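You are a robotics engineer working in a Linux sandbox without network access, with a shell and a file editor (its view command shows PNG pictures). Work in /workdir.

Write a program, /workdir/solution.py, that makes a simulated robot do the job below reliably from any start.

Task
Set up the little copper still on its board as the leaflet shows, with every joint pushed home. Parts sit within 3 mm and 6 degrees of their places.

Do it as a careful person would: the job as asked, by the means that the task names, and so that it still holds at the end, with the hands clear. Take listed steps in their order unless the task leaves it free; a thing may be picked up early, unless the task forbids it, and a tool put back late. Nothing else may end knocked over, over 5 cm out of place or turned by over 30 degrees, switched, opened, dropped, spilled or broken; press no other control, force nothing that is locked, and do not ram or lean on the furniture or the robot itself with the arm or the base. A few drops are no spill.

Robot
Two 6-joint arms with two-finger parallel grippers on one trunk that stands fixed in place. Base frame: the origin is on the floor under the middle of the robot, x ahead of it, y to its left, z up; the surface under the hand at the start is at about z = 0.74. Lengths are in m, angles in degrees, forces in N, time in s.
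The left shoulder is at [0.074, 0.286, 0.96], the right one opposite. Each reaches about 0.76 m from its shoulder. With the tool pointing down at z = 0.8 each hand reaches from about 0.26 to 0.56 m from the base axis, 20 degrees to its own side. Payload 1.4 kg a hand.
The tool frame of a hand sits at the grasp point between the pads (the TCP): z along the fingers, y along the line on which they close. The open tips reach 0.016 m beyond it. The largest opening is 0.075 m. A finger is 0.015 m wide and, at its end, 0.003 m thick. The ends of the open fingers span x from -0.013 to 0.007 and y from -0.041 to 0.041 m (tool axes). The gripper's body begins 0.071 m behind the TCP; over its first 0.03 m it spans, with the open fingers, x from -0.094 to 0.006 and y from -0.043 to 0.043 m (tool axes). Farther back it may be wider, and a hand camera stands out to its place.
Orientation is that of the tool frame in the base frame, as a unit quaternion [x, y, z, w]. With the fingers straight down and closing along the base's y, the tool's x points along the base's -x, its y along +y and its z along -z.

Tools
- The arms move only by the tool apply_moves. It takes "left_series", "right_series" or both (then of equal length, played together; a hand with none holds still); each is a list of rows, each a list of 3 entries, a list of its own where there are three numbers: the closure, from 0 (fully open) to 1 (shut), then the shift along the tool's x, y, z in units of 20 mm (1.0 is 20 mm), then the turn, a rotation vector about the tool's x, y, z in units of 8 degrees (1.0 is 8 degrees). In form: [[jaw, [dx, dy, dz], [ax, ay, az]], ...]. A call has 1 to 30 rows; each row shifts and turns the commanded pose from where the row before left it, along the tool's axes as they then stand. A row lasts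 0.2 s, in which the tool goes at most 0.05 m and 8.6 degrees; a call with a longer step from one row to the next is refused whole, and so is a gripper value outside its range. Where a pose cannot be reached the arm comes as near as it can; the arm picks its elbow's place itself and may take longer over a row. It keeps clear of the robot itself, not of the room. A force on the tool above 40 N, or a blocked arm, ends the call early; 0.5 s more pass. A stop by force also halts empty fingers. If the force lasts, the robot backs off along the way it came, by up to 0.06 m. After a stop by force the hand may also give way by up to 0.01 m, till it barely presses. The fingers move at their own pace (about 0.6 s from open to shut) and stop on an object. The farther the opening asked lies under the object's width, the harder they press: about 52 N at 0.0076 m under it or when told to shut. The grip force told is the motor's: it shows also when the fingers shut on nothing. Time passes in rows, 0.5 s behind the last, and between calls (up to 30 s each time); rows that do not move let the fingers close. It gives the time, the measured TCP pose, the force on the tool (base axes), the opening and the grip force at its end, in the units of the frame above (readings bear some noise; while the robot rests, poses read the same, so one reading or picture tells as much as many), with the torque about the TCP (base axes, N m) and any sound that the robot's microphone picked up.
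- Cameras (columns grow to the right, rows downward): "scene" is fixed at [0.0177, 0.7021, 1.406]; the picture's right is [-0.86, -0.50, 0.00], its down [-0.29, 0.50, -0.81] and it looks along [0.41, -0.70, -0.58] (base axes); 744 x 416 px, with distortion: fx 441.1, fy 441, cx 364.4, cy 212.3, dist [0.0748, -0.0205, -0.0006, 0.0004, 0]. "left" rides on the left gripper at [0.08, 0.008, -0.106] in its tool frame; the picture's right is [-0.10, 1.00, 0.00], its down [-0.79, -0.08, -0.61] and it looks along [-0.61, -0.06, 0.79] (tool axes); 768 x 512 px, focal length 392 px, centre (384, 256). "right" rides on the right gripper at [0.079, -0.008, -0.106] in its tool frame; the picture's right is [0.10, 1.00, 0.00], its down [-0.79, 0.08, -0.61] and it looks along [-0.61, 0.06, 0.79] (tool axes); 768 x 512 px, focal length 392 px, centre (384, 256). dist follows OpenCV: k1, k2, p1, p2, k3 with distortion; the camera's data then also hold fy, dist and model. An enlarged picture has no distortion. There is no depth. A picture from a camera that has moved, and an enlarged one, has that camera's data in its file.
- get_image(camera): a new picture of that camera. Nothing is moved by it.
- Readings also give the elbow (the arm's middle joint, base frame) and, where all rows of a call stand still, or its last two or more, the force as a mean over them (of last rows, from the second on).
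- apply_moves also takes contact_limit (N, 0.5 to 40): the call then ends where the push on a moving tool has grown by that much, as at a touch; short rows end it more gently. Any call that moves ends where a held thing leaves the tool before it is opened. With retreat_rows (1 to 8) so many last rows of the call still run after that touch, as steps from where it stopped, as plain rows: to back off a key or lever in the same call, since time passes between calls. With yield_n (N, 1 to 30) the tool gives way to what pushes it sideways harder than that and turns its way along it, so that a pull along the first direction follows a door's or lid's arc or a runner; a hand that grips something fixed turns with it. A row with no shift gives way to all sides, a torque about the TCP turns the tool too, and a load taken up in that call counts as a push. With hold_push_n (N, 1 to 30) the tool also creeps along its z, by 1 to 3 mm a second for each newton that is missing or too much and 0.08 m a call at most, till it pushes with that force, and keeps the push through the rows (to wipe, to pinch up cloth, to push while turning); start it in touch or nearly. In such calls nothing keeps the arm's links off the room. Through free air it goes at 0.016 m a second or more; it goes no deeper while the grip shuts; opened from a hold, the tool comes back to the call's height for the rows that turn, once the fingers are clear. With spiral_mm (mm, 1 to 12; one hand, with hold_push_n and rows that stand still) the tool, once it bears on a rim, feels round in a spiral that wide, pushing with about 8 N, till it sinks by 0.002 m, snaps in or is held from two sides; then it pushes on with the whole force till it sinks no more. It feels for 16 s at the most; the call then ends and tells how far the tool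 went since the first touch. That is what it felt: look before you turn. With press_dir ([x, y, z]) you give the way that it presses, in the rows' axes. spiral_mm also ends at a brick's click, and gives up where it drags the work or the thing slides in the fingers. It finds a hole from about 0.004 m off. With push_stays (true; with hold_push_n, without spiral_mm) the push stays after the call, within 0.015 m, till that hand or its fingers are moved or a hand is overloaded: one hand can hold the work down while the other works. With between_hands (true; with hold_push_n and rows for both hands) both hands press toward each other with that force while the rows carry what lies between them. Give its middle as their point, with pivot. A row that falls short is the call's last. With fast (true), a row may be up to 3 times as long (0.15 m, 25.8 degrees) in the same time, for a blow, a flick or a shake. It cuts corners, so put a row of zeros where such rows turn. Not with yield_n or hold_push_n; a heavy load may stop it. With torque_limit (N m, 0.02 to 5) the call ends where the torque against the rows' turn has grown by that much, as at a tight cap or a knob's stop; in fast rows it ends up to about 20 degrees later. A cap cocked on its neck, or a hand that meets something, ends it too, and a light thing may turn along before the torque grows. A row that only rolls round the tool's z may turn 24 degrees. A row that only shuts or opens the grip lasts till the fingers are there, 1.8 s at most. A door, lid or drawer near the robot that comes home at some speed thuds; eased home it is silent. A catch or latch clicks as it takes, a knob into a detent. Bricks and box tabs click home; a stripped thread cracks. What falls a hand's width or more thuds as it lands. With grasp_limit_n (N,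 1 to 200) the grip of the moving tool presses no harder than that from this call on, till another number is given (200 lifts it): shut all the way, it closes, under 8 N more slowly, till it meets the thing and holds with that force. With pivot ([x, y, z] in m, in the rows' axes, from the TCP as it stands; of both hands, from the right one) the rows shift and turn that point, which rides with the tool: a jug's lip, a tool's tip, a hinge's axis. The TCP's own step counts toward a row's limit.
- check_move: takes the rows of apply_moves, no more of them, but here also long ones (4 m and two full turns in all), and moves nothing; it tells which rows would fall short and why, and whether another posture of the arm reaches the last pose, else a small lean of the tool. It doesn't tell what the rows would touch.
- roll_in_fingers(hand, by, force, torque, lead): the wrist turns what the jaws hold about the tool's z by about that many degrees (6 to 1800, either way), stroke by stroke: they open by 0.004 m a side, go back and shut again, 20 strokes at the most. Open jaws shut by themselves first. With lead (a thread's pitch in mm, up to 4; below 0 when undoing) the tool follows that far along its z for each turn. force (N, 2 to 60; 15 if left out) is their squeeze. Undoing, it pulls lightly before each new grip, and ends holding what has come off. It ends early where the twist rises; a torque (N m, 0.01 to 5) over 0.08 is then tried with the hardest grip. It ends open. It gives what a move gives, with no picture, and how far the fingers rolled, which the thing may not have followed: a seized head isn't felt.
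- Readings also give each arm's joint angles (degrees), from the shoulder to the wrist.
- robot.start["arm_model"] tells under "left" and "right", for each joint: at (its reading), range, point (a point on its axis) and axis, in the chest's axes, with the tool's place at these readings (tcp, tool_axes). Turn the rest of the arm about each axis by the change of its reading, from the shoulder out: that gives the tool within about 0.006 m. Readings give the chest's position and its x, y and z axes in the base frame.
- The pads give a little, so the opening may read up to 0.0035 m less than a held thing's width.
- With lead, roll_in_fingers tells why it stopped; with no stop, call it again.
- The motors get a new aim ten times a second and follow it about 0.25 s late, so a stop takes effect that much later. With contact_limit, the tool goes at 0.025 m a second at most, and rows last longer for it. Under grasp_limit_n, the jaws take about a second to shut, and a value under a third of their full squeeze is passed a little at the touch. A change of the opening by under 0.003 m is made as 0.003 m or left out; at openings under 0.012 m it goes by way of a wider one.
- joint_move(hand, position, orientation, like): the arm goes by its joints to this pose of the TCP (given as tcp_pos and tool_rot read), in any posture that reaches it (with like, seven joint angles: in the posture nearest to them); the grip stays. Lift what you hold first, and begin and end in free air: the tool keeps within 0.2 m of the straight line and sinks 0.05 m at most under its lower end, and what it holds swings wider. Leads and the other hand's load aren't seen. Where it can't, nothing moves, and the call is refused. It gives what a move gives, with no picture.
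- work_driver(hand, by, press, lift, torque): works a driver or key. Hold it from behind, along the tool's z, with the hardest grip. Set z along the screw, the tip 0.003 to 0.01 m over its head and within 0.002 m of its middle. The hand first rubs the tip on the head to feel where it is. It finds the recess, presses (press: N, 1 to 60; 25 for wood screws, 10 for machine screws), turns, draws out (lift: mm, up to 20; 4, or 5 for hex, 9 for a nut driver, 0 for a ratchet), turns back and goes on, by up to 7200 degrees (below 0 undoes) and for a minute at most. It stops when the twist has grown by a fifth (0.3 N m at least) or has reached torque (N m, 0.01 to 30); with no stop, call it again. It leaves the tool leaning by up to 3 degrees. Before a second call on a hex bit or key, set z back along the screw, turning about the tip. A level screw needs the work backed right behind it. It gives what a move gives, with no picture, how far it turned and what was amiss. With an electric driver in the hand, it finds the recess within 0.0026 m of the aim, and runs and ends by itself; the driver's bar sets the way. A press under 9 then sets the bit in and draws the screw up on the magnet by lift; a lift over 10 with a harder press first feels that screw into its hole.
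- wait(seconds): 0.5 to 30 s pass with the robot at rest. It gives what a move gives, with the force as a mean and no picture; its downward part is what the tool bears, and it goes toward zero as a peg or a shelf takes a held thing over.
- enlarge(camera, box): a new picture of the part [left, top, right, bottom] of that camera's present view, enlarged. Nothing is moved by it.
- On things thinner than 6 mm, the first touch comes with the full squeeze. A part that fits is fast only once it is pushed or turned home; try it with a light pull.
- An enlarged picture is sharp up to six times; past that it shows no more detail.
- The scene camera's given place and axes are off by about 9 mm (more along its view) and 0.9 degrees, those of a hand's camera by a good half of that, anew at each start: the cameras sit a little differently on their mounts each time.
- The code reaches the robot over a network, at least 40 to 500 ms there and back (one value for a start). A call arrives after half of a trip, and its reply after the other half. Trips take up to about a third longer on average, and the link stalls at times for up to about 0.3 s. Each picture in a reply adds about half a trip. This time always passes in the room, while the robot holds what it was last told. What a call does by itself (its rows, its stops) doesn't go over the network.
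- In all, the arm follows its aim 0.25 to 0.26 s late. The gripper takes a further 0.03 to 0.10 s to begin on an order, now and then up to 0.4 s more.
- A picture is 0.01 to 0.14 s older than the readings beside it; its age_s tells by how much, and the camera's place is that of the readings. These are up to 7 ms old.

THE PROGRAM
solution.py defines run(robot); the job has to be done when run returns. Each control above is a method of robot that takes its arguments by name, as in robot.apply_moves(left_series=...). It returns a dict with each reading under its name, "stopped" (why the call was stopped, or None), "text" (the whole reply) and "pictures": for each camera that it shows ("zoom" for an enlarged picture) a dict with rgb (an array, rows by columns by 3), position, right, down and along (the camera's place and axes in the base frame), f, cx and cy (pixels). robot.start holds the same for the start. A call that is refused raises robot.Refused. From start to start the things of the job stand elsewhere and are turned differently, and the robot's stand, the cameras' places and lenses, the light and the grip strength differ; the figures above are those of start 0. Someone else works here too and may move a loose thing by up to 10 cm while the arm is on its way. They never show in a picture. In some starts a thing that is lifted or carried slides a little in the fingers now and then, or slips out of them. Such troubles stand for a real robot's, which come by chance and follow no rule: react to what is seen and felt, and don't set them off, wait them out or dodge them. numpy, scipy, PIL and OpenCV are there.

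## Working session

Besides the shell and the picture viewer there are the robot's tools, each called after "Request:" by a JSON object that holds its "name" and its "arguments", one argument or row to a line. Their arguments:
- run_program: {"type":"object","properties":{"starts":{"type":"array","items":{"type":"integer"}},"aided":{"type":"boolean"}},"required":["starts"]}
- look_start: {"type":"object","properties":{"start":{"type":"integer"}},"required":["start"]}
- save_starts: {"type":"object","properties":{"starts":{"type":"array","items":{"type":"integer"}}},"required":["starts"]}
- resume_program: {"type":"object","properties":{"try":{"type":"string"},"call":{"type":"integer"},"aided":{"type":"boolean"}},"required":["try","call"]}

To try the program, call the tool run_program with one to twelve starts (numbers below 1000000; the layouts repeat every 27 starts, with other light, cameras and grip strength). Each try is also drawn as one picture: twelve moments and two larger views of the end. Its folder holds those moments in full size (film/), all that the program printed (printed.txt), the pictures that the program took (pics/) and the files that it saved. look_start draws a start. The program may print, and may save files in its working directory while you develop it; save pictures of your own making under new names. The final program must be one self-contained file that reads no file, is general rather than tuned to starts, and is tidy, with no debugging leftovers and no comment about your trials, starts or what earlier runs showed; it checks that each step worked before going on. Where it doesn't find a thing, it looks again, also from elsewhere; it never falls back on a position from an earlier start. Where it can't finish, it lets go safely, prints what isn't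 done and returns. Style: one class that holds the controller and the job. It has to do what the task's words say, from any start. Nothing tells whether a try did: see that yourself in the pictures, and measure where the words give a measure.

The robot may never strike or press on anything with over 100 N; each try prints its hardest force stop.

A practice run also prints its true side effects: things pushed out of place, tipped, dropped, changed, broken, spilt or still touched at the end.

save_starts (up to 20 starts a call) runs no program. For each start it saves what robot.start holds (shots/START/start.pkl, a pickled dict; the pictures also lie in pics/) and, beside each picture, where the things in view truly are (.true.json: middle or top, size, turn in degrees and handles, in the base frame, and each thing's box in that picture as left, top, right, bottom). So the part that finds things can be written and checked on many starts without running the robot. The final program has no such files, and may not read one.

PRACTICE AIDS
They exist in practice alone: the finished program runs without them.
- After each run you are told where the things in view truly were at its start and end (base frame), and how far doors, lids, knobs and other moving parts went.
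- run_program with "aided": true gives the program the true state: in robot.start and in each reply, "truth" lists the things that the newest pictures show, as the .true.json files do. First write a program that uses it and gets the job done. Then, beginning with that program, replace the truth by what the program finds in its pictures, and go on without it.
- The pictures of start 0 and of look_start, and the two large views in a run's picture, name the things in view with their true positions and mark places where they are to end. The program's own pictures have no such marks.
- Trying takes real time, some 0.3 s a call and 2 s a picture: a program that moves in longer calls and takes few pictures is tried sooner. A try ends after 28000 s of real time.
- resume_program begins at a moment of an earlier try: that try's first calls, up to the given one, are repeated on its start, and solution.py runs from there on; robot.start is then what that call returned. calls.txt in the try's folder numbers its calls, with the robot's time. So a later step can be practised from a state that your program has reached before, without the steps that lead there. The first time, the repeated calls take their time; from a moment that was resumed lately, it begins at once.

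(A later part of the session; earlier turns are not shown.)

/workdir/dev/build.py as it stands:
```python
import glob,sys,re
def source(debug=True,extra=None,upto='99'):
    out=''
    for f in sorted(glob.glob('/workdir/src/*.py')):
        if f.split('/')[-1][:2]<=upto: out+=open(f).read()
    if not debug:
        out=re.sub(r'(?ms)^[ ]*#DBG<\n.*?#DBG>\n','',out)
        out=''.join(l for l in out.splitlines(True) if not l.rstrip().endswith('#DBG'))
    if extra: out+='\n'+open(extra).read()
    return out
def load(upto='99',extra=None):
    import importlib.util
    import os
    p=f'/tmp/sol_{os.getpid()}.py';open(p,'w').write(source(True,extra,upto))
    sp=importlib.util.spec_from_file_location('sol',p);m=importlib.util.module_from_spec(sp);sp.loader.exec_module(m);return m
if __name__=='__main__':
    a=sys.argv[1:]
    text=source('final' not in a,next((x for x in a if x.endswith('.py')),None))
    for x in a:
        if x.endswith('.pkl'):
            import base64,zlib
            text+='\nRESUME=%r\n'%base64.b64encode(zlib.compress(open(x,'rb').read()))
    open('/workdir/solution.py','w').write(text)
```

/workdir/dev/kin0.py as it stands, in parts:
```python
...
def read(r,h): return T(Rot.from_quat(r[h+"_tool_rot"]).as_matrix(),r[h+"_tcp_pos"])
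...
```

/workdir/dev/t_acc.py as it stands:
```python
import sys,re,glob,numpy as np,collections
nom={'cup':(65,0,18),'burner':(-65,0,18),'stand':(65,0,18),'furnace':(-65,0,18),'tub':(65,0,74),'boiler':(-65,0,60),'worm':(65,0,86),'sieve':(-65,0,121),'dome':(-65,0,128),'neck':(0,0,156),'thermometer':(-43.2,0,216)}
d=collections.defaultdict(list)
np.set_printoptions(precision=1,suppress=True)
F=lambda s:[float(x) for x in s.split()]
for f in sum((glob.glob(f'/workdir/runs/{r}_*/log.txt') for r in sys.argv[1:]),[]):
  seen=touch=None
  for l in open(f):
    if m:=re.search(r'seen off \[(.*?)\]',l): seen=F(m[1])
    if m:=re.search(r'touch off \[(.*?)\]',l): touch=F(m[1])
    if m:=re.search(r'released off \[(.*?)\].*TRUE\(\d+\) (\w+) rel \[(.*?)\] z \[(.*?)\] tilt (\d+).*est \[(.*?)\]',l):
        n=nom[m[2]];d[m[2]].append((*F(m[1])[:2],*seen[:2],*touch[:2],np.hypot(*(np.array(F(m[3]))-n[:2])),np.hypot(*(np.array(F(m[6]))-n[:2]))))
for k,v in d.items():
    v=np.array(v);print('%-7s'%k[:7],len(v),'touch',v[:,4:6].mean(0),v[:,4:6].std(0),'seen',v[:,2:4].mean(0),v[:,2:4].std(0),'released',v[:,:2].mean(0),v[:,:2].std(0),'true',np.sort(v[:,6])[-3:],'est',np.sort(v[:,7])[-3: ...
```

```bash
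cd /workdir; ls runs | tail -12; cat dev/sum.sh; bash dev/sum.sh 041 2>&1 | cut -c1-220 | tail -50
```

```text
039_start6021
040_start6015
041_start7019
041_start7020
041_start7021
041_start7022
041_start7023
041_start7024
041_start7025
041_start7026
041_start7027
041_start7028
#!/bin/bash
# sum.sh run [width]: troubles and notable events of all starts of a run
for d in /workdir/runs/$1_*; do echo "== $(basename $d) $(tail -1 $d/log.txt | cut -c1-60)"
grep -E "TROUBLE|REFOUND|Traceback|Error|passed its limit|blocked|out of reach|heard| plan \w+ \w+ (hand|table)" $d/log.txt | sed -E 's/ +/ /g; s/\[ /[/g; s/call apply_moves//; s/stopped: stopped in //; s/ grasp \[.*goal/ goal/; s/out of reach, approached as far as the arm can//' | cut -c1-${2:-150} | head -${3:-14}; done
== 041_start7019 [805 1136s] end; real 1303 s, cpu 190 s
[326 490s] REFOUND worm [521.51 -492.73 739.88] lean 0 TRUE(326) worm rel [459.05 108.05] z [0. 82.] tilt 0 yaw -1.0 est [463.66 104.92] lean 0.0
== 041_start7020 [828 1416s] end; real 1431 s, cpu 176 s
== 041_start7021 [902 1485s] end; real 1574 s, cpu 256 s
[240 431s] TROUBLE advance the furnace slipped out of the right hand
[264 477s] REFOUND furnace [373.77 119.41 739.96] lean 0 TRUE(264) furnace rel [-124.3 -265.5] z [0. 52.] tilt 0 yaw 147.0 est [-126.81 -267.21] lean 
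[285 515s] REFOUND boiler [568. 93.46 739.97] lean 0 TRUE(285) boiler rel [-297.54 -180.1 ] z [0. 76.] tilt 0 yaw 169.0 est [-301.22 -179.86] lean 0.0
[307 556s] REFOUND dome [271.89 286.89 739.97] lean 0 TRUE(307) dome rel [-81.73 -455.52] z [0. 61.] tilt 0 yaw 156.0 est [-85.7 -458.82] lean 0.0
[676 1109s] TROUBLE advance the dome is not where it was
[702 1159s] REFOUND dome [368.59 306.39 739.97] lean 0 TRUE(702) dome rel [-179.12 -442.42] z [0. 61.] tilt 0 yaw 149.0 est [-179.75 -446.89] lean 0.0
== 041_start7022 [774 1302s] end; real 1439 s, cpu 236 s
[129 257s] TROUBLE advance the burner slipped out of the left hand
[152 294s] REFOUND burner [188.86 384.7 739.98] lean 0 TRUE(152) burner rel [-21.8 486.82] z [0. 35.] tilt 0 yaw 123.0 est [-25.07 488.81] lean 0.0
[632 1008s] plan neck right hand cost 7.07 goal [0.35 0.21 0.79] lean 1
[644 1053s] plan neck right hand cost 6.72 goal [0.32 0.23 0.87] lean 14
== 041_start7023 [744 1217s] end; real 1361 s, cpu 177 s
== 041_start7024 [746 1246s] end; real 1390 s, cpu 181 s
== 041_start7025 [770 1219s] end; real 1355 s, cpu 194 s
== 041_start7026 [835 1243s] end; real 1410 s, cpu 242 s
[53 128s] TROUBLE advance the cup is not where it was
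[93 190s] REFOUND cup [529.07 -307.62 739.96] lean 0 TRUE(93) cup rel [-58.51 481.83] z [0. 42.] tilt 0 yaw -140.0 est [-59.82 484.61] lean 0.0
[733 1049s] plan thermometer right table cost 6.75 goal [0.35 -0.01 0.75] lean 90
[740 1068s] TROUBLE advance the thermometer has slid in the fingers
[744 1080s] TROUBLE advance the thermometer is not where it was
[768 1146s] REFOUND thermometer [357.77 -4.7 755.15] lean 90 TRUE(768) thermometer rel [68.25 147.94] z [-3. 33.] tilt 90 yaw 42.0 est [68.64 148.6 ] 
== 041_start7027 [789 1205s] end; real 1409 s, cpu 228 s
[361 546s] TROUBLE advance the boiler slipped out of the left hand
[384 580s] REFOUND boiler [358.67 190.19 739.97] lean 0 TRUE(384) boiler rel [-231.04 1.87] z [0. 76.] tilt 0 yaw -6.0 est [-232.4 2.5] lean 0.0
[454 688s] TROUBLE advance the worm slipped out of the right hand
[477 722s] REFOUND worm [464.79 -420.13 739.88] lean 0 TRUE(477) worm rel [370.05 141.79] z [0. 82.] tilt 0 yaw -128.0 est [371.93 140.2 ] lean 0.0
== 041_start7028 [773 1118s] end; real 1343 s, cpu 192 s
[267 413s] REFOUND boiler [614.92 304.3 739.97] lean 0 TRUE(267) boiler rel [-209.77 -305. ] z [0. 76.] tilt 0 yaw -140.0 est [-211.4 -308.64] lean 0.
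```

```bash
cd /workdir/dev; python3 t_acc.py 041 2>&1 | tail -20 | cut -c1-220; python3 t_nudge.py 041 2>&1 | tail -30 | cut -c1-220; cat t_end.py
```

```text
cup     10 touch [ 0.2 -0. ] [0.6 0.5] seen [0.5 0.4] [0.2 0.4] released [0.2 0.1] [0.3 0.3] true [1.1 1.2 1.3] est [0.6 0.6 0.8]
burner  10 touch [-0.   0.3] [0.5 0.6] seen [0.2 0.1] [0.4 0.5] released [0.2 0.1] [0.3 0.5] true [1.1 1.1 1.6] est [0.8 0.8 0.9]
stand   10 touch [ 0.  -0.1] [0.4 0.5] seen [0.2 0. ] [0.3 0.3] released [ 0.3 -0. ] [0.2 0.3] true [1.2 1.3 1.4] est [0.5 0.6 0.8]
furnace 10 touch [-0.   0.2] [0.5 0.4] seen [-0.2  0. ] [0.6 0.4] released [-0.2  0. ] [0.5 0.4] true [1.4 1.5 1.6] est [0.8 0.8 1. ]
tub     10 touch [-0.2 -0. ] [0.5 0.5] seen [-0.4 -0. ] [0.4 0.6] released [-0.3 -0.1] [0.5 0.4] true [1.3 1.4 1.7] est [0.8 0.9 1.2]
boiler  10 touch [0.2 0.2] [0.6 0.7] seen [-0.3  0.2] [0.5 0.5] released [-0.2  0. ] [0.5 0.5] true [1.3 1.4 1.8] est [1.  1.1 1.3]
worm    10 touch [0.1 0.2] [0.6 0.5] seen [0. 0.] [0.4 0.4] released [0.2 0. ] [0.4 0.4] true [1.1 1.3 1.5] est [0.9 0.9 0.9]
sieve   10 touch [0.5 0. ] [0.3 0.7] seen [0.1 0.2] [0.7 0.3] released [0.1 0.1] [0.6 0.3] true [1.1 1.3 1.8] est [1.1 1.2 1.2]
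dome    10 touch [-0.  -0.3] [0.4 0.6] seen [ 0.2 -0.1] [0.6 0.5] released [ 0.2 -0.1] [0.6 0.5] true [1.1 1.2 1.3] est [0.7 0.9 1. ]
neck    10 touch [ 0.4 -0. ] [0.4 0.6] seen [ 0.2 -0.1] [0.4 0.3] released [ 0.2 -0.2] [0.3 0.4] true [1.  1.4 1.4] est [0.6 0.6 0.7]
thermom 10 touch [0.2 0.3] [1.  0.8] seen [-0.2 -0.1] [0.5 0.3] released [-0.1  0. ] [0.4 0.4] true [1.  1.2 1.8] est [1.1 1.2 1.2]
import re,sys,numpy as np
NOM={'spirit burner':(-65,775),'iron furnace':(-65,784),'copper boiler':(-65,838),'copper dome':(-65,898),'tasting cup':(65,779),'tub stand':(65,790),'cooling tub':(65,852),'copper worm':(65,867),'swan neck':(0,932),'thermometer':(-43.2,968)}
for line in open(sys.argv[1]):
    start,text=line.split(':',1)
    t={m[0].strip():(np.array([float(v) for v in m[1].split(',')])*1000,float(m[2])) for m in re.findall(r'([a-z ]+) middle \[([^\]]+)\], turned (-?[\d.]+)',text)}
    b,yaw=t['still board'];c,s=np.cos(np.radians(yaw)),np.sin(np.radians(yaw))
    off={n:np.linalg.norm(t[n][0]-(b[0]+c*x,b[1]+s*x,z)) for n,(x,z) in NOM.items() if n in t}
    turn=max(abs((t['swan neck'][1]-yaw+180)%360-180),abs((t['tub stand'][1]-yaw+90)%180-90))
    w=max(off,key=off.get)
    print(start,'worst %.1f mm (%s)'%(off[w],w),'turn %.0f'%turn,'unlisted:',[n for n in NOM if n not in t])
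```

```bash
cd /workdir; python3 dev/build.py final; wc -l solution.py; grep -n "DBG\|dbg_\|log(\|truth\|open(\|pickle\|import " solution.py; python3 -m pyflakes solution.py 2>&1 | head; sed -n 24,110p solution.py
```

```text
2584 solution.py
7:from contextlib import contextmanager
8:from functools import lru_cache
9:from itertools import product
10:from types import SimpleNamespace as Rec
12:import cv2
13:import numpy as np
14:from scipy.linalg import block_diag
15:from scipy.sparse.csgraph import dijkstra
16:from scipy.spatial import ConvexHull
17:from scipy.spatial.transform import Rotation
python3.13: No module named pyflakes

# Shapes, in mm, with the origin under the middle of the foot. A lathe is (centre, outline as
# radius and height, rounding of its edges); a box is (low corner, high corner, rounding).
SHAPES = {
    "board": [
        ("box", (-128, -62, 0), (128, 62, 16.6), 1.8),
        ("lathe", (-65, 0), [(52.1, 16), (52.1, 24.5), (49.4, 24.5), (48, 22.7), (48, 16)], 0.3),
        ("lathe", (-65, 0), [(26.1, 16), (26.1, 24.5), (24.1, 24.5), (22.9, 22.8), (22.9, 16)], 0.3),
        ("lathe", (65, 0), [(20.1, 16), (20.1, 24.5), (18.1, 24.5), (16.9, 22.9), (16.9, 16)], 0.3),
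        ("lathe", (27, 0), [(0, 16), (4, 16), (4, 25.7), (2, 28), (0, 28)], 0.3),
        ("lathe", (103, 0), [(0, 16), (4, 16), (4, 25.7), (2, 28), (0, 28)], 0.3)],
    "burner": [
        ("lathe", (0, 0), [(0, 0), (21, 0), (22, 1), (22, 19), (17, 23), (7, 23), (7, 29), (3, 29), (3, 35),
                           (0, 35)], 0.3)],
    "cup": [
        ("lathe", (0, 0), [(0, 0), (15.2, 0), (16, 1), (16, 8), (19.8, 40.4), (20.4, 40.4), (20.4, 42.3), (16.4, 42.3),
                           (16.4, 40), (13, 4), (0, 4)], 0.4)],
    "furnace": [
        ("lathe", (0, 0), [(44, 0), (46, 0), (47, 1), (47, 46), (51, 46), (51, 52), (46, 52), (44, 50.2)], 0.5)],
    "stand": [
        ("box", (-46, -29, 52), (46, 29, 64), 0.7),
        ("box", (-46, -29, 0), (-30, 29, 52), 0.7),
        ("box", (30, -29, 0), (46, 29, 52), 0.7),
        ("hole", (0, 0), [(20.8, 52), (22, 52), (22, 64), (20.8, 64)], 0.2)],
    "boiler": [
        ("lathe", (0, 0), [(0, 0), (41, 0), (43, 2), (43, 8), (48, 8), (48, 11), (50.2, 17.3), (52.5, 24.3),
                           (53.4, 30.2), (52.3, 36.5), (50.1, 43.6), (47, 48.7), (41.8, 53.4), (35, 58.5), (28, 63),
                           (28, 76), (25, 76), (25, 60.6), (20, 60.6), (20, 58), (48, 40), (40, 4), (0, 4)], 0.4)],
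    "tub": [
        ("lathe", (0, 0), [(0, 0), (18.5, 0), (20, 1.5), (20, 7.4), (36.8, 7.4), (36.8, 73.5), (39, 73.5), (39, 76.9),
                           (34, 76.9), (34, 11.3), (5, 11.3), (5, 20.2), (3.3, 21.9), (0, 21.9)], 0.4)],
    "sieve": [
        ("lathe", (0, 0), [(0, 0), (23.2, 0), (24.2, 1), (24.2, 3.3), (23.2, 4.1), (4, 4.1), (4, 18), (7, 18),
                           (7, 31.9), (0, 31.9)], 0.3)],
    "worm": [
        ("lathe", (0, 0), [(5.5, 0), (18, 0), (18, 12), (5.5, 12)], 0.4),
        ("coil", (0, 0), [(14.5, 16), (22.2, 16), (22.2, 63), (14.5, 63)], 3.5),
        ("lathe", (0, 0), [(0, 67), (10.5, 67), (10.5, 82.2), (8.4, 82.2), (6.5, 80.3), (6.5, 70), (0, 70)], 0.4)],
    "dome": [
        ("lathe", (0, 0), [(21, 0), (23.2, 0), (24.5, 1.3), (24.5, 8), (29, 8), (29, 11), (25, 11), (27.7, 15.2),
                           (29.5, 19.6), (30, 23.6), (29.1, 28.6), (27.6, 33.4), (24.8, 37.6), (19.5, 42), (10.5, 49),
                           (10.5, 61), (8.4, 61), (6.5, 59.1), (6.5, 49), (0, 49), (0, 45), (21, 30)], 0.4)],
    "neck": [
        ("lathe", (-65, 0), [(0, 21), (5, 21), (6, 22), (6, 33), (0, 33)], 0.3),
        ("lathe", (65, 0), [(0, 0), (5, 0), (6, 1), (6, 12), (0, 12)], 0.3),
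        ("tube", [(-65, 33), (-65, 43), (-64, 49.5), (-59.8, 53.9), (-53, 54.1), (55.1, 37.6), (61.1, 34.3),
                  (64.3, 28.2), (65, 22), (65, 12)], 6.0),
        ("lathe", (-43.2, 0), [(0, 53), (7, 53), (7, 72.9), (5, 72.9), (3.5, 71.5), (3.5, 60), (0, 60)], 0.3)],
    "thermometer": [
        ("lathe", (0, 0), [(0, 0), (2.4, 0), (3.2, 0.8), (3.2, 13), (15, 13), (15, 24), (0, 24)], 0.5)],
    "pipe holder": [
        ("box", (-84, -22, 0), (84, 22, 18), 0.7),
        ("box", (-84, -22, 18), (-46, 22, 39), 0.7)],
    "block": [
        ("box", (-18, -18, 0), (18, 18, 18), 0.7),
        ("hole", (0, 0), [(4, 4), (5.5, 4), (5.5, 18), (4, 18)], 0.2)],
    "leaflet": [
        ("hull", [(x, y, z) for x in (-210, 210) for y, z in ((-96, 0), (90, 0), (90, 265), (65, 265))], 0.0)],
    "bottle": [
        ("lathe", (0, 0), [(0, 0), (36, 0), (36, 170), (0, 170)], 1.0)],
    "bottles": [
        ("lathe", centre, [(0, 0), (48, 0), (48, 200), (28, 280), (0, 280)], 1.0) for centre in ((0, 0), (18, 90))],
    "platform": [
        ("box", (-162, -435, 54.5), (162, 435, 117.5), 1.0)],
    "haze": [
        ("lathe", (0, 0), [(0, -300), (130, -300), (130, 85), (0, 85)], 0.0)],
    "unknown": [
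        ("box", (150, -900, 0), (900, 900, 100), 0.0),
        ("box", (660, -900, 100), (900, 900, 280), 0.0)],
    "palm": [
        ("box", (-96, -44, -85), (6, 44, -59), 0.0),
        ("box", (-94, -16, -104), (-70, 16, -85), 0.0),
        ("lathe", (-44, 0), [(0, -196), (30, -196), (30, -85), (0, -85)], 0.0)],
    "lens": [
        ("box", (-15, -12, -127), (75, 12, -115), 0.0),
        ("box", (68, -22, -131), (97, 22, -102), 0.0)],
}

# A finger, in the tool's axes with its pad at y = 0: cross-sections as (z, x back, x front, y inner, y outer).
FINGER = [(16, -6.8, 3.6, 0.0, 2.6), (13, -9.7, 5.0, 0.0, 2.8), (6, -15.7, 5.2, 0.0, 3.8), (-2, -21.7, 5.5, 0.0, 5.1),
          (-12, -29.3, 5.5, 0.3, 6.9), (-22, -37.0, 6.0, 0.7, 10.5), (-32, -51.6, 6.0, 1.0, 14.8),
          (-42, -75.0, 6.0, 1.5, 19.1), (-50, -97.0, 6.0, 2.0, 22.1), (-59, -98.0, 6.0, 2.0, 23.5)]
for _name, _sign in (("finger+", 1), ("finger-", -1)):
    SHAPES[_name] = [("hull", [(x, _sign * y, s[0]) for s in pair for x in s[1:3] for y in s[3:5]], 0.0)
                     for pair in zip(FINGER, FINGER[1:])]
```

```bash
cd /workdir; cat src/60_parts.py; cat src/70_find.py
```

```text
# ---------------------------------------------------------------- the parts and how to hold them

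def part(base, x, z, entry, over, grasps):
    """A part sits at (x, 0, z) on its base, the last entry mm of its way in a socket, and comes in from over mm above.

    Grasps are (middle, closing direction, width, force, cost); those off the part's axis serve at the end of the reach.
    """
    return Rec(base=base, seat=pose(position=(x * MM, 0, z * MM)), entry=entry * MM, over=over * MM, grasps=grasps)


X, Y, Z = (1, 0, 0), (0, 1, 0), (0, 0, 1)
ROUND_TUBE = [(0.151 * np.sin(a), np.cos(a), 0.989 * np.sin(a)) for a in np.arange(-72, 91, 18) * DEG]
PARTS = {
    "cup": part("board", 65, 18, 6.5, 35, [((0, 0, 36), Y, 40.5, 22, 0), ((0, 0, 20), Y, 35, 22, 0.8),
                                           ((0, 0, 5), Y, 32, 22, 0.8), ((-7, 0, 39), Y, 38, 22, 5.0)]),
    "burner": part("board", -65, 18, 6.5, 35, [((0, 0, 14), Y, 44, 35, 0), ((0, 0, 16), Y, 44, 35, 0.3),
                                               ((0, 0, 7), Y, 44, 35, 0.6), ((0, 0, 29.5), Y, 14, 35, 1.6),
                                               ((0, 0, 21), Y, 44, 35, 1.3), ((-7, 0, 21), Y, 42, 35, 5.0)]),
    "stand": part("board", 65, 18, 10, 65, [((0, 0, 58), Y, 58, 40, 0)]
                  + [((x, 0, z), Y, 58, 60, 0.7) for x, z in ((-30, 56), (30, 56), (-38, 20), (38, 20))]
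                  + [((x, 0, 59), X, 29, 60, 0.9) for x in (-31.5, 31.5)]
                  + [((x, y, 61), X, 32, 60, 1.6) for x in (-30, 30) for y in (-5, 5)]
                  + [((x, y, z), X, 16, 60, 1.2) for x in (-38, 38) for y, z in ((-20, 30), (20, 30), (0, 9))]
                  + [((x, y, 58), Z, 12, 60, 1.2) for x in (-17, 17) for y in (-22, 22)]),
    "furnace": part("board", -65, 18, 6.5, 58, [((0, 47.5, 47), Y, 7, 60, 0), ((0, 45.5, 6), Y, 3, 60, 0.8),
                                                ((0, 46.5, 26), Z, 52, 60, 4.0)]),
    "tub": part("stand", 0, 56, 7.5, 32, [((0, 36.5, 72.5), Y, 5, 60, 0), ((0, 35.5, 75), Y, 8, 60, 2.5),
                                          ((0, 0, 3), Y, 40, 60, 1.0)]),
    "boiler": part("furnace", 0, 42, 10, 34, [((0, 0, 70), Y, 56, 40, 0), ((0, 26.5, 71), Y, 3, 60, 1.5)]),
    "worm": part("tub", 0, 12, 10, 88, [((0, 0, 75), Y, 21, 60, 0), ((0, 0, 45), Y, 44.5, 25, 1.0)]),
    "sieve": part("boiler", 0, 61, 15.5, 40, [((0, 0, 25), Y, 14, 25, 0), ((0, 0, 2), Y, 48.4, 25, 1.0),
                                              ((-2, 0, 30), Y, 13.5, 25, 5.0)]),
    "dome": part("boiler", 0, 68, 8, 48, [((0, 0, 55), Y, 21, 60, 0), ((0, 0, 24), Y, 60, 60, 0.6)]),
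    "neck": part("dome", 65, 28, 12, 36, [((x, 0, 46 - 0.153 * x), axis, 12, 60, 0.8 * abs(axis[2]) + abs(x) / 40)
                                          for x in (0, -22, 24, 46) for axis in ROUND_TUBE]),
    "thermometer": part("neck", -43.2, 60, 13, 36, [((0, 0, 18.5), Y, 30, 60, 0), ((0, 0, 21), Y, 30, 60, 0.5),
                                                    ((0, 0, 5), Y, 6.4, 60, 1.0),
                                                    ((-7, 0, 20), (0.39, 0, 0.92), 13.5, 60, 1.0)]),
}
# Where on the pads a grasp's middle may lie, and the cost of that: the nearer to the tips, the sooner it slides out.
PAD_POINTS = [((-6, 0, 0), 0.0), ((-3, 0, 6), 0.25), ((-3, 0, 9), 0.4), ((-3, 0, 12), 0.7), ((-3, 0, 15), 1.4)]
FIXTURES = ["board", "pipe holder", "block"]
SYMMETRY = {"board": 1, "pipe holder": 1, "leaflet": 1, "neck": 1, "stand": 2, "block": 4}
NECK_IN_HOLDER = pose(position=(0, 0, 6 * MM))
APPROACH, LIFT, CRUISE = 0.045, 0.035, 0.105
CARRY = (0.03, 0.03, 0.03, 0.04, 0.05, 0.065, 0.08, 0.1, 0.13, 0.17)
WIDENING = (0.45, 0.15)
GOOD_ENOUGH = 4.5
SOCKET_PLAY = 0.7 * MM
FEES = {"upright": 2.0, "lying": 3.5, "hand-over": 2.5}
TRIES = 16
NOT_SEEN = "the {} is nowhere to be seen"
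SEAT_DOUBT = spread(1.5 * MM, 2.5 * DEG, 2 * MM)
LOOSE_DOUBT = spread(5 * MM, 12 * DEG)
GRIP_DOUBT = np.diag(np.square([2.5 * MM, 1.0 * MM, 2.5 * MM, 2.5 * DEG, 5 * DEG, 2.5 * DEG]))
GRIP_DRIFT = np.diag(np.square([0.7 * MM, 0.2 * MM, 0.7 * MM, 0.3 * DEG, 1 * DEG, 0.3 * DEG]))


def bases_of(name):
    return ["dome", "worm"] if name == "neck" else [PARTS[name].base]


def place_on_board(name):
    return PARTS[name].seat[:3, 3] + place_on_board(PARTS[name].base) if name in PARTS else np.zeros(3)


def twins(name, count):
    """The turns about its own axis that leave a part as it was; count of them if it is round."""
    return pose(rot(2, np.linspace(0, 2 * np.pi, SYMMETRY.get(name, count), endpoint=False)))


def open_width(width):
    return min(width + 0.016, FULL_OPENING)


def release_width(width):
    return min(width + 0.011, FULL_OPENING)


@lru_cache(None)
def grasps_of(name):
    """The tool poses, in a part's frame, in which the fingers hold it without touching it elsewhere."""
    grasps = []
    for middle, closing, width, force, cost in PARTS[name].grasps:
        pads = PAD_POINTS[:None if width > 13 and name not in SYMMETRY else -1]
        for y in np.outer((1, -1) if name in SYMMETRY or middle[1] else (1,), closing):
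            down = unit(y[2] * y - UP + (0, 1e-6, 0))
            for angle in np.arange(-180, 180, 10 if name in SYMMETRY else 5) * DEG:
                z = turn(angle * y) @ down
                axes = np.column_stack([np.cross(y, z), y, z])
                for point, extra in pads:
                    frame = pose(axes, (middle - axes @ point) * MM)
                    openings = (width * MM + 3 * MM, (width * MM + open_width(width * MM)) / 2, open_width(width * MM))
                    gaps = [gap_to_things(placed_balls(frame, hand_balls(o)), [(name, np.eye(4))]) for o in openings]
                    if gaps[0] > -0.8 * MM and min(gaps[1:]) > 1.2 * MM:
                        grasps.append(Rec(frame=frame, width=width * MM, force=force, middle=np.array(middle) * MM,
                                          cost=cost + extra + 0.5 * (1 + z[2])))
    return grasps


@lru_cache(None)
def resting_poses(name):
    """The poses, round the origin and at height 0, in which a part can lie on a table; upright comes first."""
    shape = shape_of(name)
    downs = {"stand": [-UP, UP, X, Y], "neck": [Y, np.negative(Y)]}.get(name, [-UP])
    if name in PARTS and name not in SYMMETRY:
        grid = np.mgrid[1:60:2, 0:1, 0:90].reshape(3, -1).T * MM
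        mass = np.average(grid[:, 2], weights=grid[:, 0] * (distance(shape, grid) < 0.5 * MM))
        around = -rot(1, np.arange(20, 181) * DEG)[:, :, 2]
        height = ((shape.skin - mass * UP) @ around.T).max(0)
        downs = downs + [around[k] for k in range(5, len(around)) if k == k - 5 + height[k - 5:k + 6].argmin()]
    frames = [pose(swing(np.array(down), -UP) if down[2] < 0.9999 else rot(0, np.pi)) for down in downs]
    return [shifted(f, -np.r_[apply(f, shape.middle[None])[0, :2], apply(f, shape.skin)[:, 2].min()]) for f in frames]


@lru_cache(None)
def attitudes(name):
    """The ways, some 15 degrees apart, in which a fallen part may be turned: poses with its middle at the origin."""
    if name in SYMMETRY:
        leans = [np.eye(3)] + [rest[:3, :3] for rest in resting_poses(name)]
        turns = [rot(2, yaw) @ lean for lean in leans for yaw in np.arange(0, 360, 10) * DEG]
    else:
        turns = [rot(2, yaw) @ rot(1, lean) for lean in np.arange(0, 181, 15) * DEG
                 for yaw in np.linspace(0, 2 * np.pi, 1 + int(23 * np.sin(lean)), endpoint=False)]
    return pose(turns) @ pose(position=-shape_of(name).middle)


def cheapest_route(start, seat, stops, own):
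    """The cheapest way, with up to three stops, as far as the costs at its places are known.

    Gives its cost and its legs: (hand's number, grasp's number, place to take from, place to put).
    """
    places = [seat, *stops]
    least, fees = np.array([place.least for place in places]), np.array([stop.fee for stop in stops])
    remaining, onward = [np.r_[0.0, fees + np.inf]], [own + seat.least]
    for _ in range(3 if stops else 0):
        remaining.append(np.r_[0.0, fees + (least[1:] + onward[-1]).min((1, 2))])
        onward.append(own + (least + remaining[-1][:, None, None]).min(0))
    cost, place, legs = (start.least + onward[-1]).min(), start, []
    while np.isfinite(cost) and place is not seat:
        hand, grasp = np.unravel_index((place.least + onward.pop()).argmin(), place.least.shape)
        legs.append((hand, grasp, place, places[(least[:, hand, grasp] + remaining.pop()).argmin()]))
        place = legs[-1][-1]
    return cost, legs


# ---------------------------------------------------------------- searching the table

# Poses from which the left hand surveys the table, mirrored for the right: x, y, z, heading, tilt.
SURVEY = [(0.29, 0.51, 0.95, -20, 5), (0.29, 0.32, 0.95, -40, -5), (0.45, 0.25, 0.95, -70, 0),
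          (0.33, 0.10, 0.98, -25, 10), (0.31, 0.09, 0.98, 50, -5), (0.47, 0.10, 0.95, -20, 20),
          (0.53, 0.23, 0.95, 10, 25), (0.45, 0.46, 0.95, -10, 10), (0.46, 0.40, 0.95, 80, 5),
          (0.39, 0.47, 0.95, 90, -5), (0.27, 0.30, 0.97, 75, 0)]
CELL = 4 * MM
LEVELS = np.arange(3, 84, 9) * MM


def table_share(views, low, cells, known):
    """For a grid of levels over the table: in what share of the views the bare table shows through each cell."""
    total = np.zeros((len(LEVELS), cells[1], cells[0], 2), np.float32)
    x, y = np.meshgrid(low[0] + CELL * np.arange(cells[0]), low[1] + CELL * np.arange(cells[1]))
    for view in views:
        hidden = view.hidden.copy()
        for name, frame, *_ in view.screens + known:
            if in_sight(view, name, frame):
                cover(view, hidden, apply(frame, shape_of(name).coarse))
        layers = np.dstack([view.table * (1 - hidden), 1 - hidden]).astype(np.float32)
        for k, level in enumerate(LEVELS):
            pixels, depth = project(view, np.stack([x, y, 0 * x + TABLE_Z + level], -1))
            weight = np.where(depth > 0.05, 0.16 / np.maximum(depth, 0.3) ** 2, 0)[..., None]
            total[k] += weight * cv2.remap(layers, np.clip(pixels, -9, 9000).astype(np.float32), None, cv2.INTER_LINEAR)
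    return (total[..., 0] + 0.1) / (total[..., 1] + 0.2)


def likely_places(share, low, name, rest, count):
    """The poses, resting like rest, at which a thing would cover no table and have table round it; the best first."""
    shape = shape_of(name)
    span = 2 * np.pi / (SYMMETRY.get(name, np.inf) if is_level(rest) else 1)
    yaws = np.linspace(0, span, max(1, int(span / (10 * DEG))), endpoint=False)
    if name == "leaflet":
        yaws = np.arange(-110, -69, 2) * DEG
    half = int((norm(apply(rest, shape.coarse)[:, :2]).max() + 0.014) / CELL)
    levels = LEVELS[LEVELS < apply(rest, shape.coarse)[:, 2].max()][:len(share)]
    z, y, x = np.meshgrid(levels, *[CELL * np.arange(-half, half + 1)] * 2, indexing="ij")
    gap = distance(shape, apply(inverse(rest), np.stack([x, y, z], -1).reshape(-1, 3))).reshape(x.shape)
    inside, shell = gap < 1.5 * MM, (gap > 4 * MM) & (gap < 13 * MM)
    kernel = np.float32(shell / shell.sum() - 1.3 * inside / inside.sum())
    scores = []
    for yaw in yaws:
        turning = cv2.getRotationMatrix2D((half, half), -yaw / DEG, 1)
        scores.append(sum(cv2.filter2D(layer, -1, cv2.warpAffine(k, turning, k.shape), borderType=cv2.BORDER_REPLICATE)
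                          for layer, k in zip(share, kernel)))
    scores, found = np.array(scores), []
    for _ in range(count):
        k, row, column = np.unravel_index(scores.argmax(), scores.shape)
        place = standing(low[0] + CELL * column, low[1] + CELL * row, yaws[k]) @ rest
        found.append((scores[k, row, column], place))
        alike = abs(wrap((yaws - yaws[k]) * 2 * np.pi / (span or 1))) < 1.0
        scores[alike, max(row - 4, 0):row + 5, max(column - 4, 0):column + 5] = -9
    return found


def is_level(frame):
    return abs(frame[2, 2]) > 0.9998


def table_doubt(frame, shift, yaw):
    """The doubt about a thing on the table; how a toppled one leans is not known well."""
    return spread(shift, 0.15 * DEG, 0.25 * MM, yaw) if is_level(frame) else spread(shift, yaw / 2, shift / 3, yaw)


def on_table(frame, shift=1.0 * MM, yaw=1.0 * DEG):
    return body(frame, table_doubt(frame, shift, yaw))


def middle_of(name, frame):
    return apply(frame, shape_of(name).middle[None])[..., 0, :]


def height_of(name, frame):
    """How high over the table a thing's lowest point is."""
    return apply(frame, shape_of(name).skin)[:, 2].min() - TABLE_Z


def grounded(name, frame):
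    return shifted(frame, -height_of(name, frame) * UP)


def levelled(name, frame):
    """The pose made exact if it is nearly that of a thing standing on the table, or upside down on it."""
    level = grounded(name, pose(swing(frame[:3, 2], np.sign(frame[2, 2]) * UP) @ frame[:3, :3], frame[:3, 3]))
    return level if abs(frame[2, 2]) > np.cos(3 * DEG) and abs(level[2, 3] - frame[2, 3]) < 2 * MM else frame


def is_home(off):
    """Whether a part that is off its seat by this step counts as home."""
    return bool(norm(off[:2]) < 2.5 * MM and abs(off[2]) < 2.5 * MM and norm(off[3:]) < 4.5 * DEG)


def points_of(name, frame):
    """A thing's surface as balls without radius."""
    return np.pad(apply(frame, shape_of(name).coarse), ((0, 0), (0, 1)))


def overlaps(name, frame, things, depth=6 * MM):
    """Whether a thing at a pose would lie in one of the things, which are (name, pose) pairs."""
    own = points_of(name, frame)
    return any(min(gap_to_things(own, [other]), gap_to_things(points_of(*other), [(name, frame)])) < -depth
               or norm(own.mean(0) - points_of(*other).mean(0)) < 2 * depth for other in things)


def encloses(name, frame, point):
    """Whether a point lies well within a thing's bounds."""
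    shape = shape_of(name)
    offset = apply(inverse(frame), point[None])[0] - shape.middle
    return bool(np.all(abs(offset) < np.multiply((0.35, 0.35, 0.5), shape.high - shape.low)))


def best_views(views, name, frame, count):
    """The views that show most of a thing."""
    points, sizes = apply(frame, shape_of(name).coarse[::3]), []
    for view in views:
        pixels, depth = project(view, points)
        sizes.append(in_picture(view, pixels, depth).mean() ** 2 / max(depth.mean(), 0.2))
    return [views[k] for k in np.argsort(sizes)[::-1][:count] if sizes[k]]


def try_place(views, name, frame, known, doubt=None, count=4):
    """Fits a thing near a pose, with the cameras within their slack. Gives a find: its pose and how well it shows."""
    views = [altered(view, carrier=body(view.carrier.pose, view.slack))
             for view in best_views(views, name, frame, count)]
    thing = on_table(frame, 0.01, 15 * DEG) if doubt is None else body(frame, doubt)
    length, share = backing(fit(views, {name: thing}, (7, 6, 5, 4, 3, 2, 1.5), known) if views else {})
    return Rec(name=name, pose=thing.pose, doubt=doubt, length=length, support=share * min(1.0, length / 120))


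def best_of(finds):
    """The find that shows best; one that shows little of the thing counts for less, an upright one for more."""
    return max(finds, key=lambda find: (find.support + 0.03 * (find.pose[2, 2] > 0.99)) * find.length ** 0.15)


def hunt(views, name, frames, shifts, count, costs=0.0):
    """Of the poses that the frames take when each is moved by its row of shifts: the few unlike ones that fit best."""
    scores = sum((shift_scores(view, name, frames, shifts) / len(views) for view in views),
                 np.zeros(shifts.shape[:2])) - costs
    shape, found = shape_of(name), []
    marks = apply(frames, shape.middle + np.outer((-1, 1), shape.radius * unit(UP + (name in SYMMETRY))))
    marks = marks[:, None] + shifts[:, :, None]
    for _ in range(count):
        best = np.unravel_index(scores.argmax(), scores.shape)
        found.append(shifted(frames[best[0]], shifts[best]))
        scores[norm(marks - marks[best]).max(-1) < min(0.25 * shape.radius, 8 * MM)] = -9
    return found


def hunt_fallen(views, name, middle, reach, known):
    """Finds of a part that lies, turned any way, on the table or on the known things within reach of a point."""
    steps, half = int(reach / CELL), int((reach + shape_of(name).radius) / CELL) + 2
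    cells = np.moveaxis(np.mgrid[-half:half + 1, -half:half + 1, 0:55], 0, -1) * CELL + (*middle[:2], TABLE_Z)
    balls = np.pad(cells, [(0, 0)] * 3 + [(0, 1)])[..., None, :]
    solid = gap_to_things(balls, [(other, thing.pose) for other, thing in known.items()]) < CELL / 2
    relief = np.float32(np.where(solid, cells[..., 2], TABLE_Z).max(-1))
    grid = np.mgrid[-steps:steps + 1, -steps:steps + 1].reshape(2, -1).T
    reliefs = [relief] + [cv2.erode(relief, np.ones((3, 3)))] * bool(np.ptp(relief))
    shifts = []
    for points in apply(attitudes(name), shape_of(name).coarse):
        x, y = np.moveaxis(grid[:, None] + np.int32(np.round(points[:, :2] / CELL)) + half, -1, 0)
        shifts.append(np.vstack([np.c_[middle[:2] + CELL * grid, (ground[x, y] - points[:, 2]).max(1)]
                                 for ground in reliefs]))
    frames = hunt(best_views(views, name, pose(position=middle), 3), name, attitudes(name), np.array(shifts), 6 + steps)
    return [try_place(views, name, frame, known, LOOSE_DOUBT) for frame in frames]


def search(views, wanted, known):
    """Looks all over the table in the views for things, given as (name, resting pose). Gives the finds."""
    low, others = np.array([0.12, -0.76]), [(name, thing.pose) for name, thing in known.items()]
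    share, finds = table_share(views, low, (190, 380), others), []
    for name, rest in wanted:
        for score, frame in likely_places(share, low, name, rest, 4):
            if score > 0.0 and not overlaps(name, frame, others, 10 * MM):
                finds.append(try_place(views, name, frame, known))
    return finds
```

```bash
cd /workdir; cp solution.py final_042.py; md5sum solution.py; python3 -c "import ast;ast.parse(open('solution.py').read());print('ok')"
```

```text
9c68c35810cf7655f28e040801378d41  solution.py
ok
```

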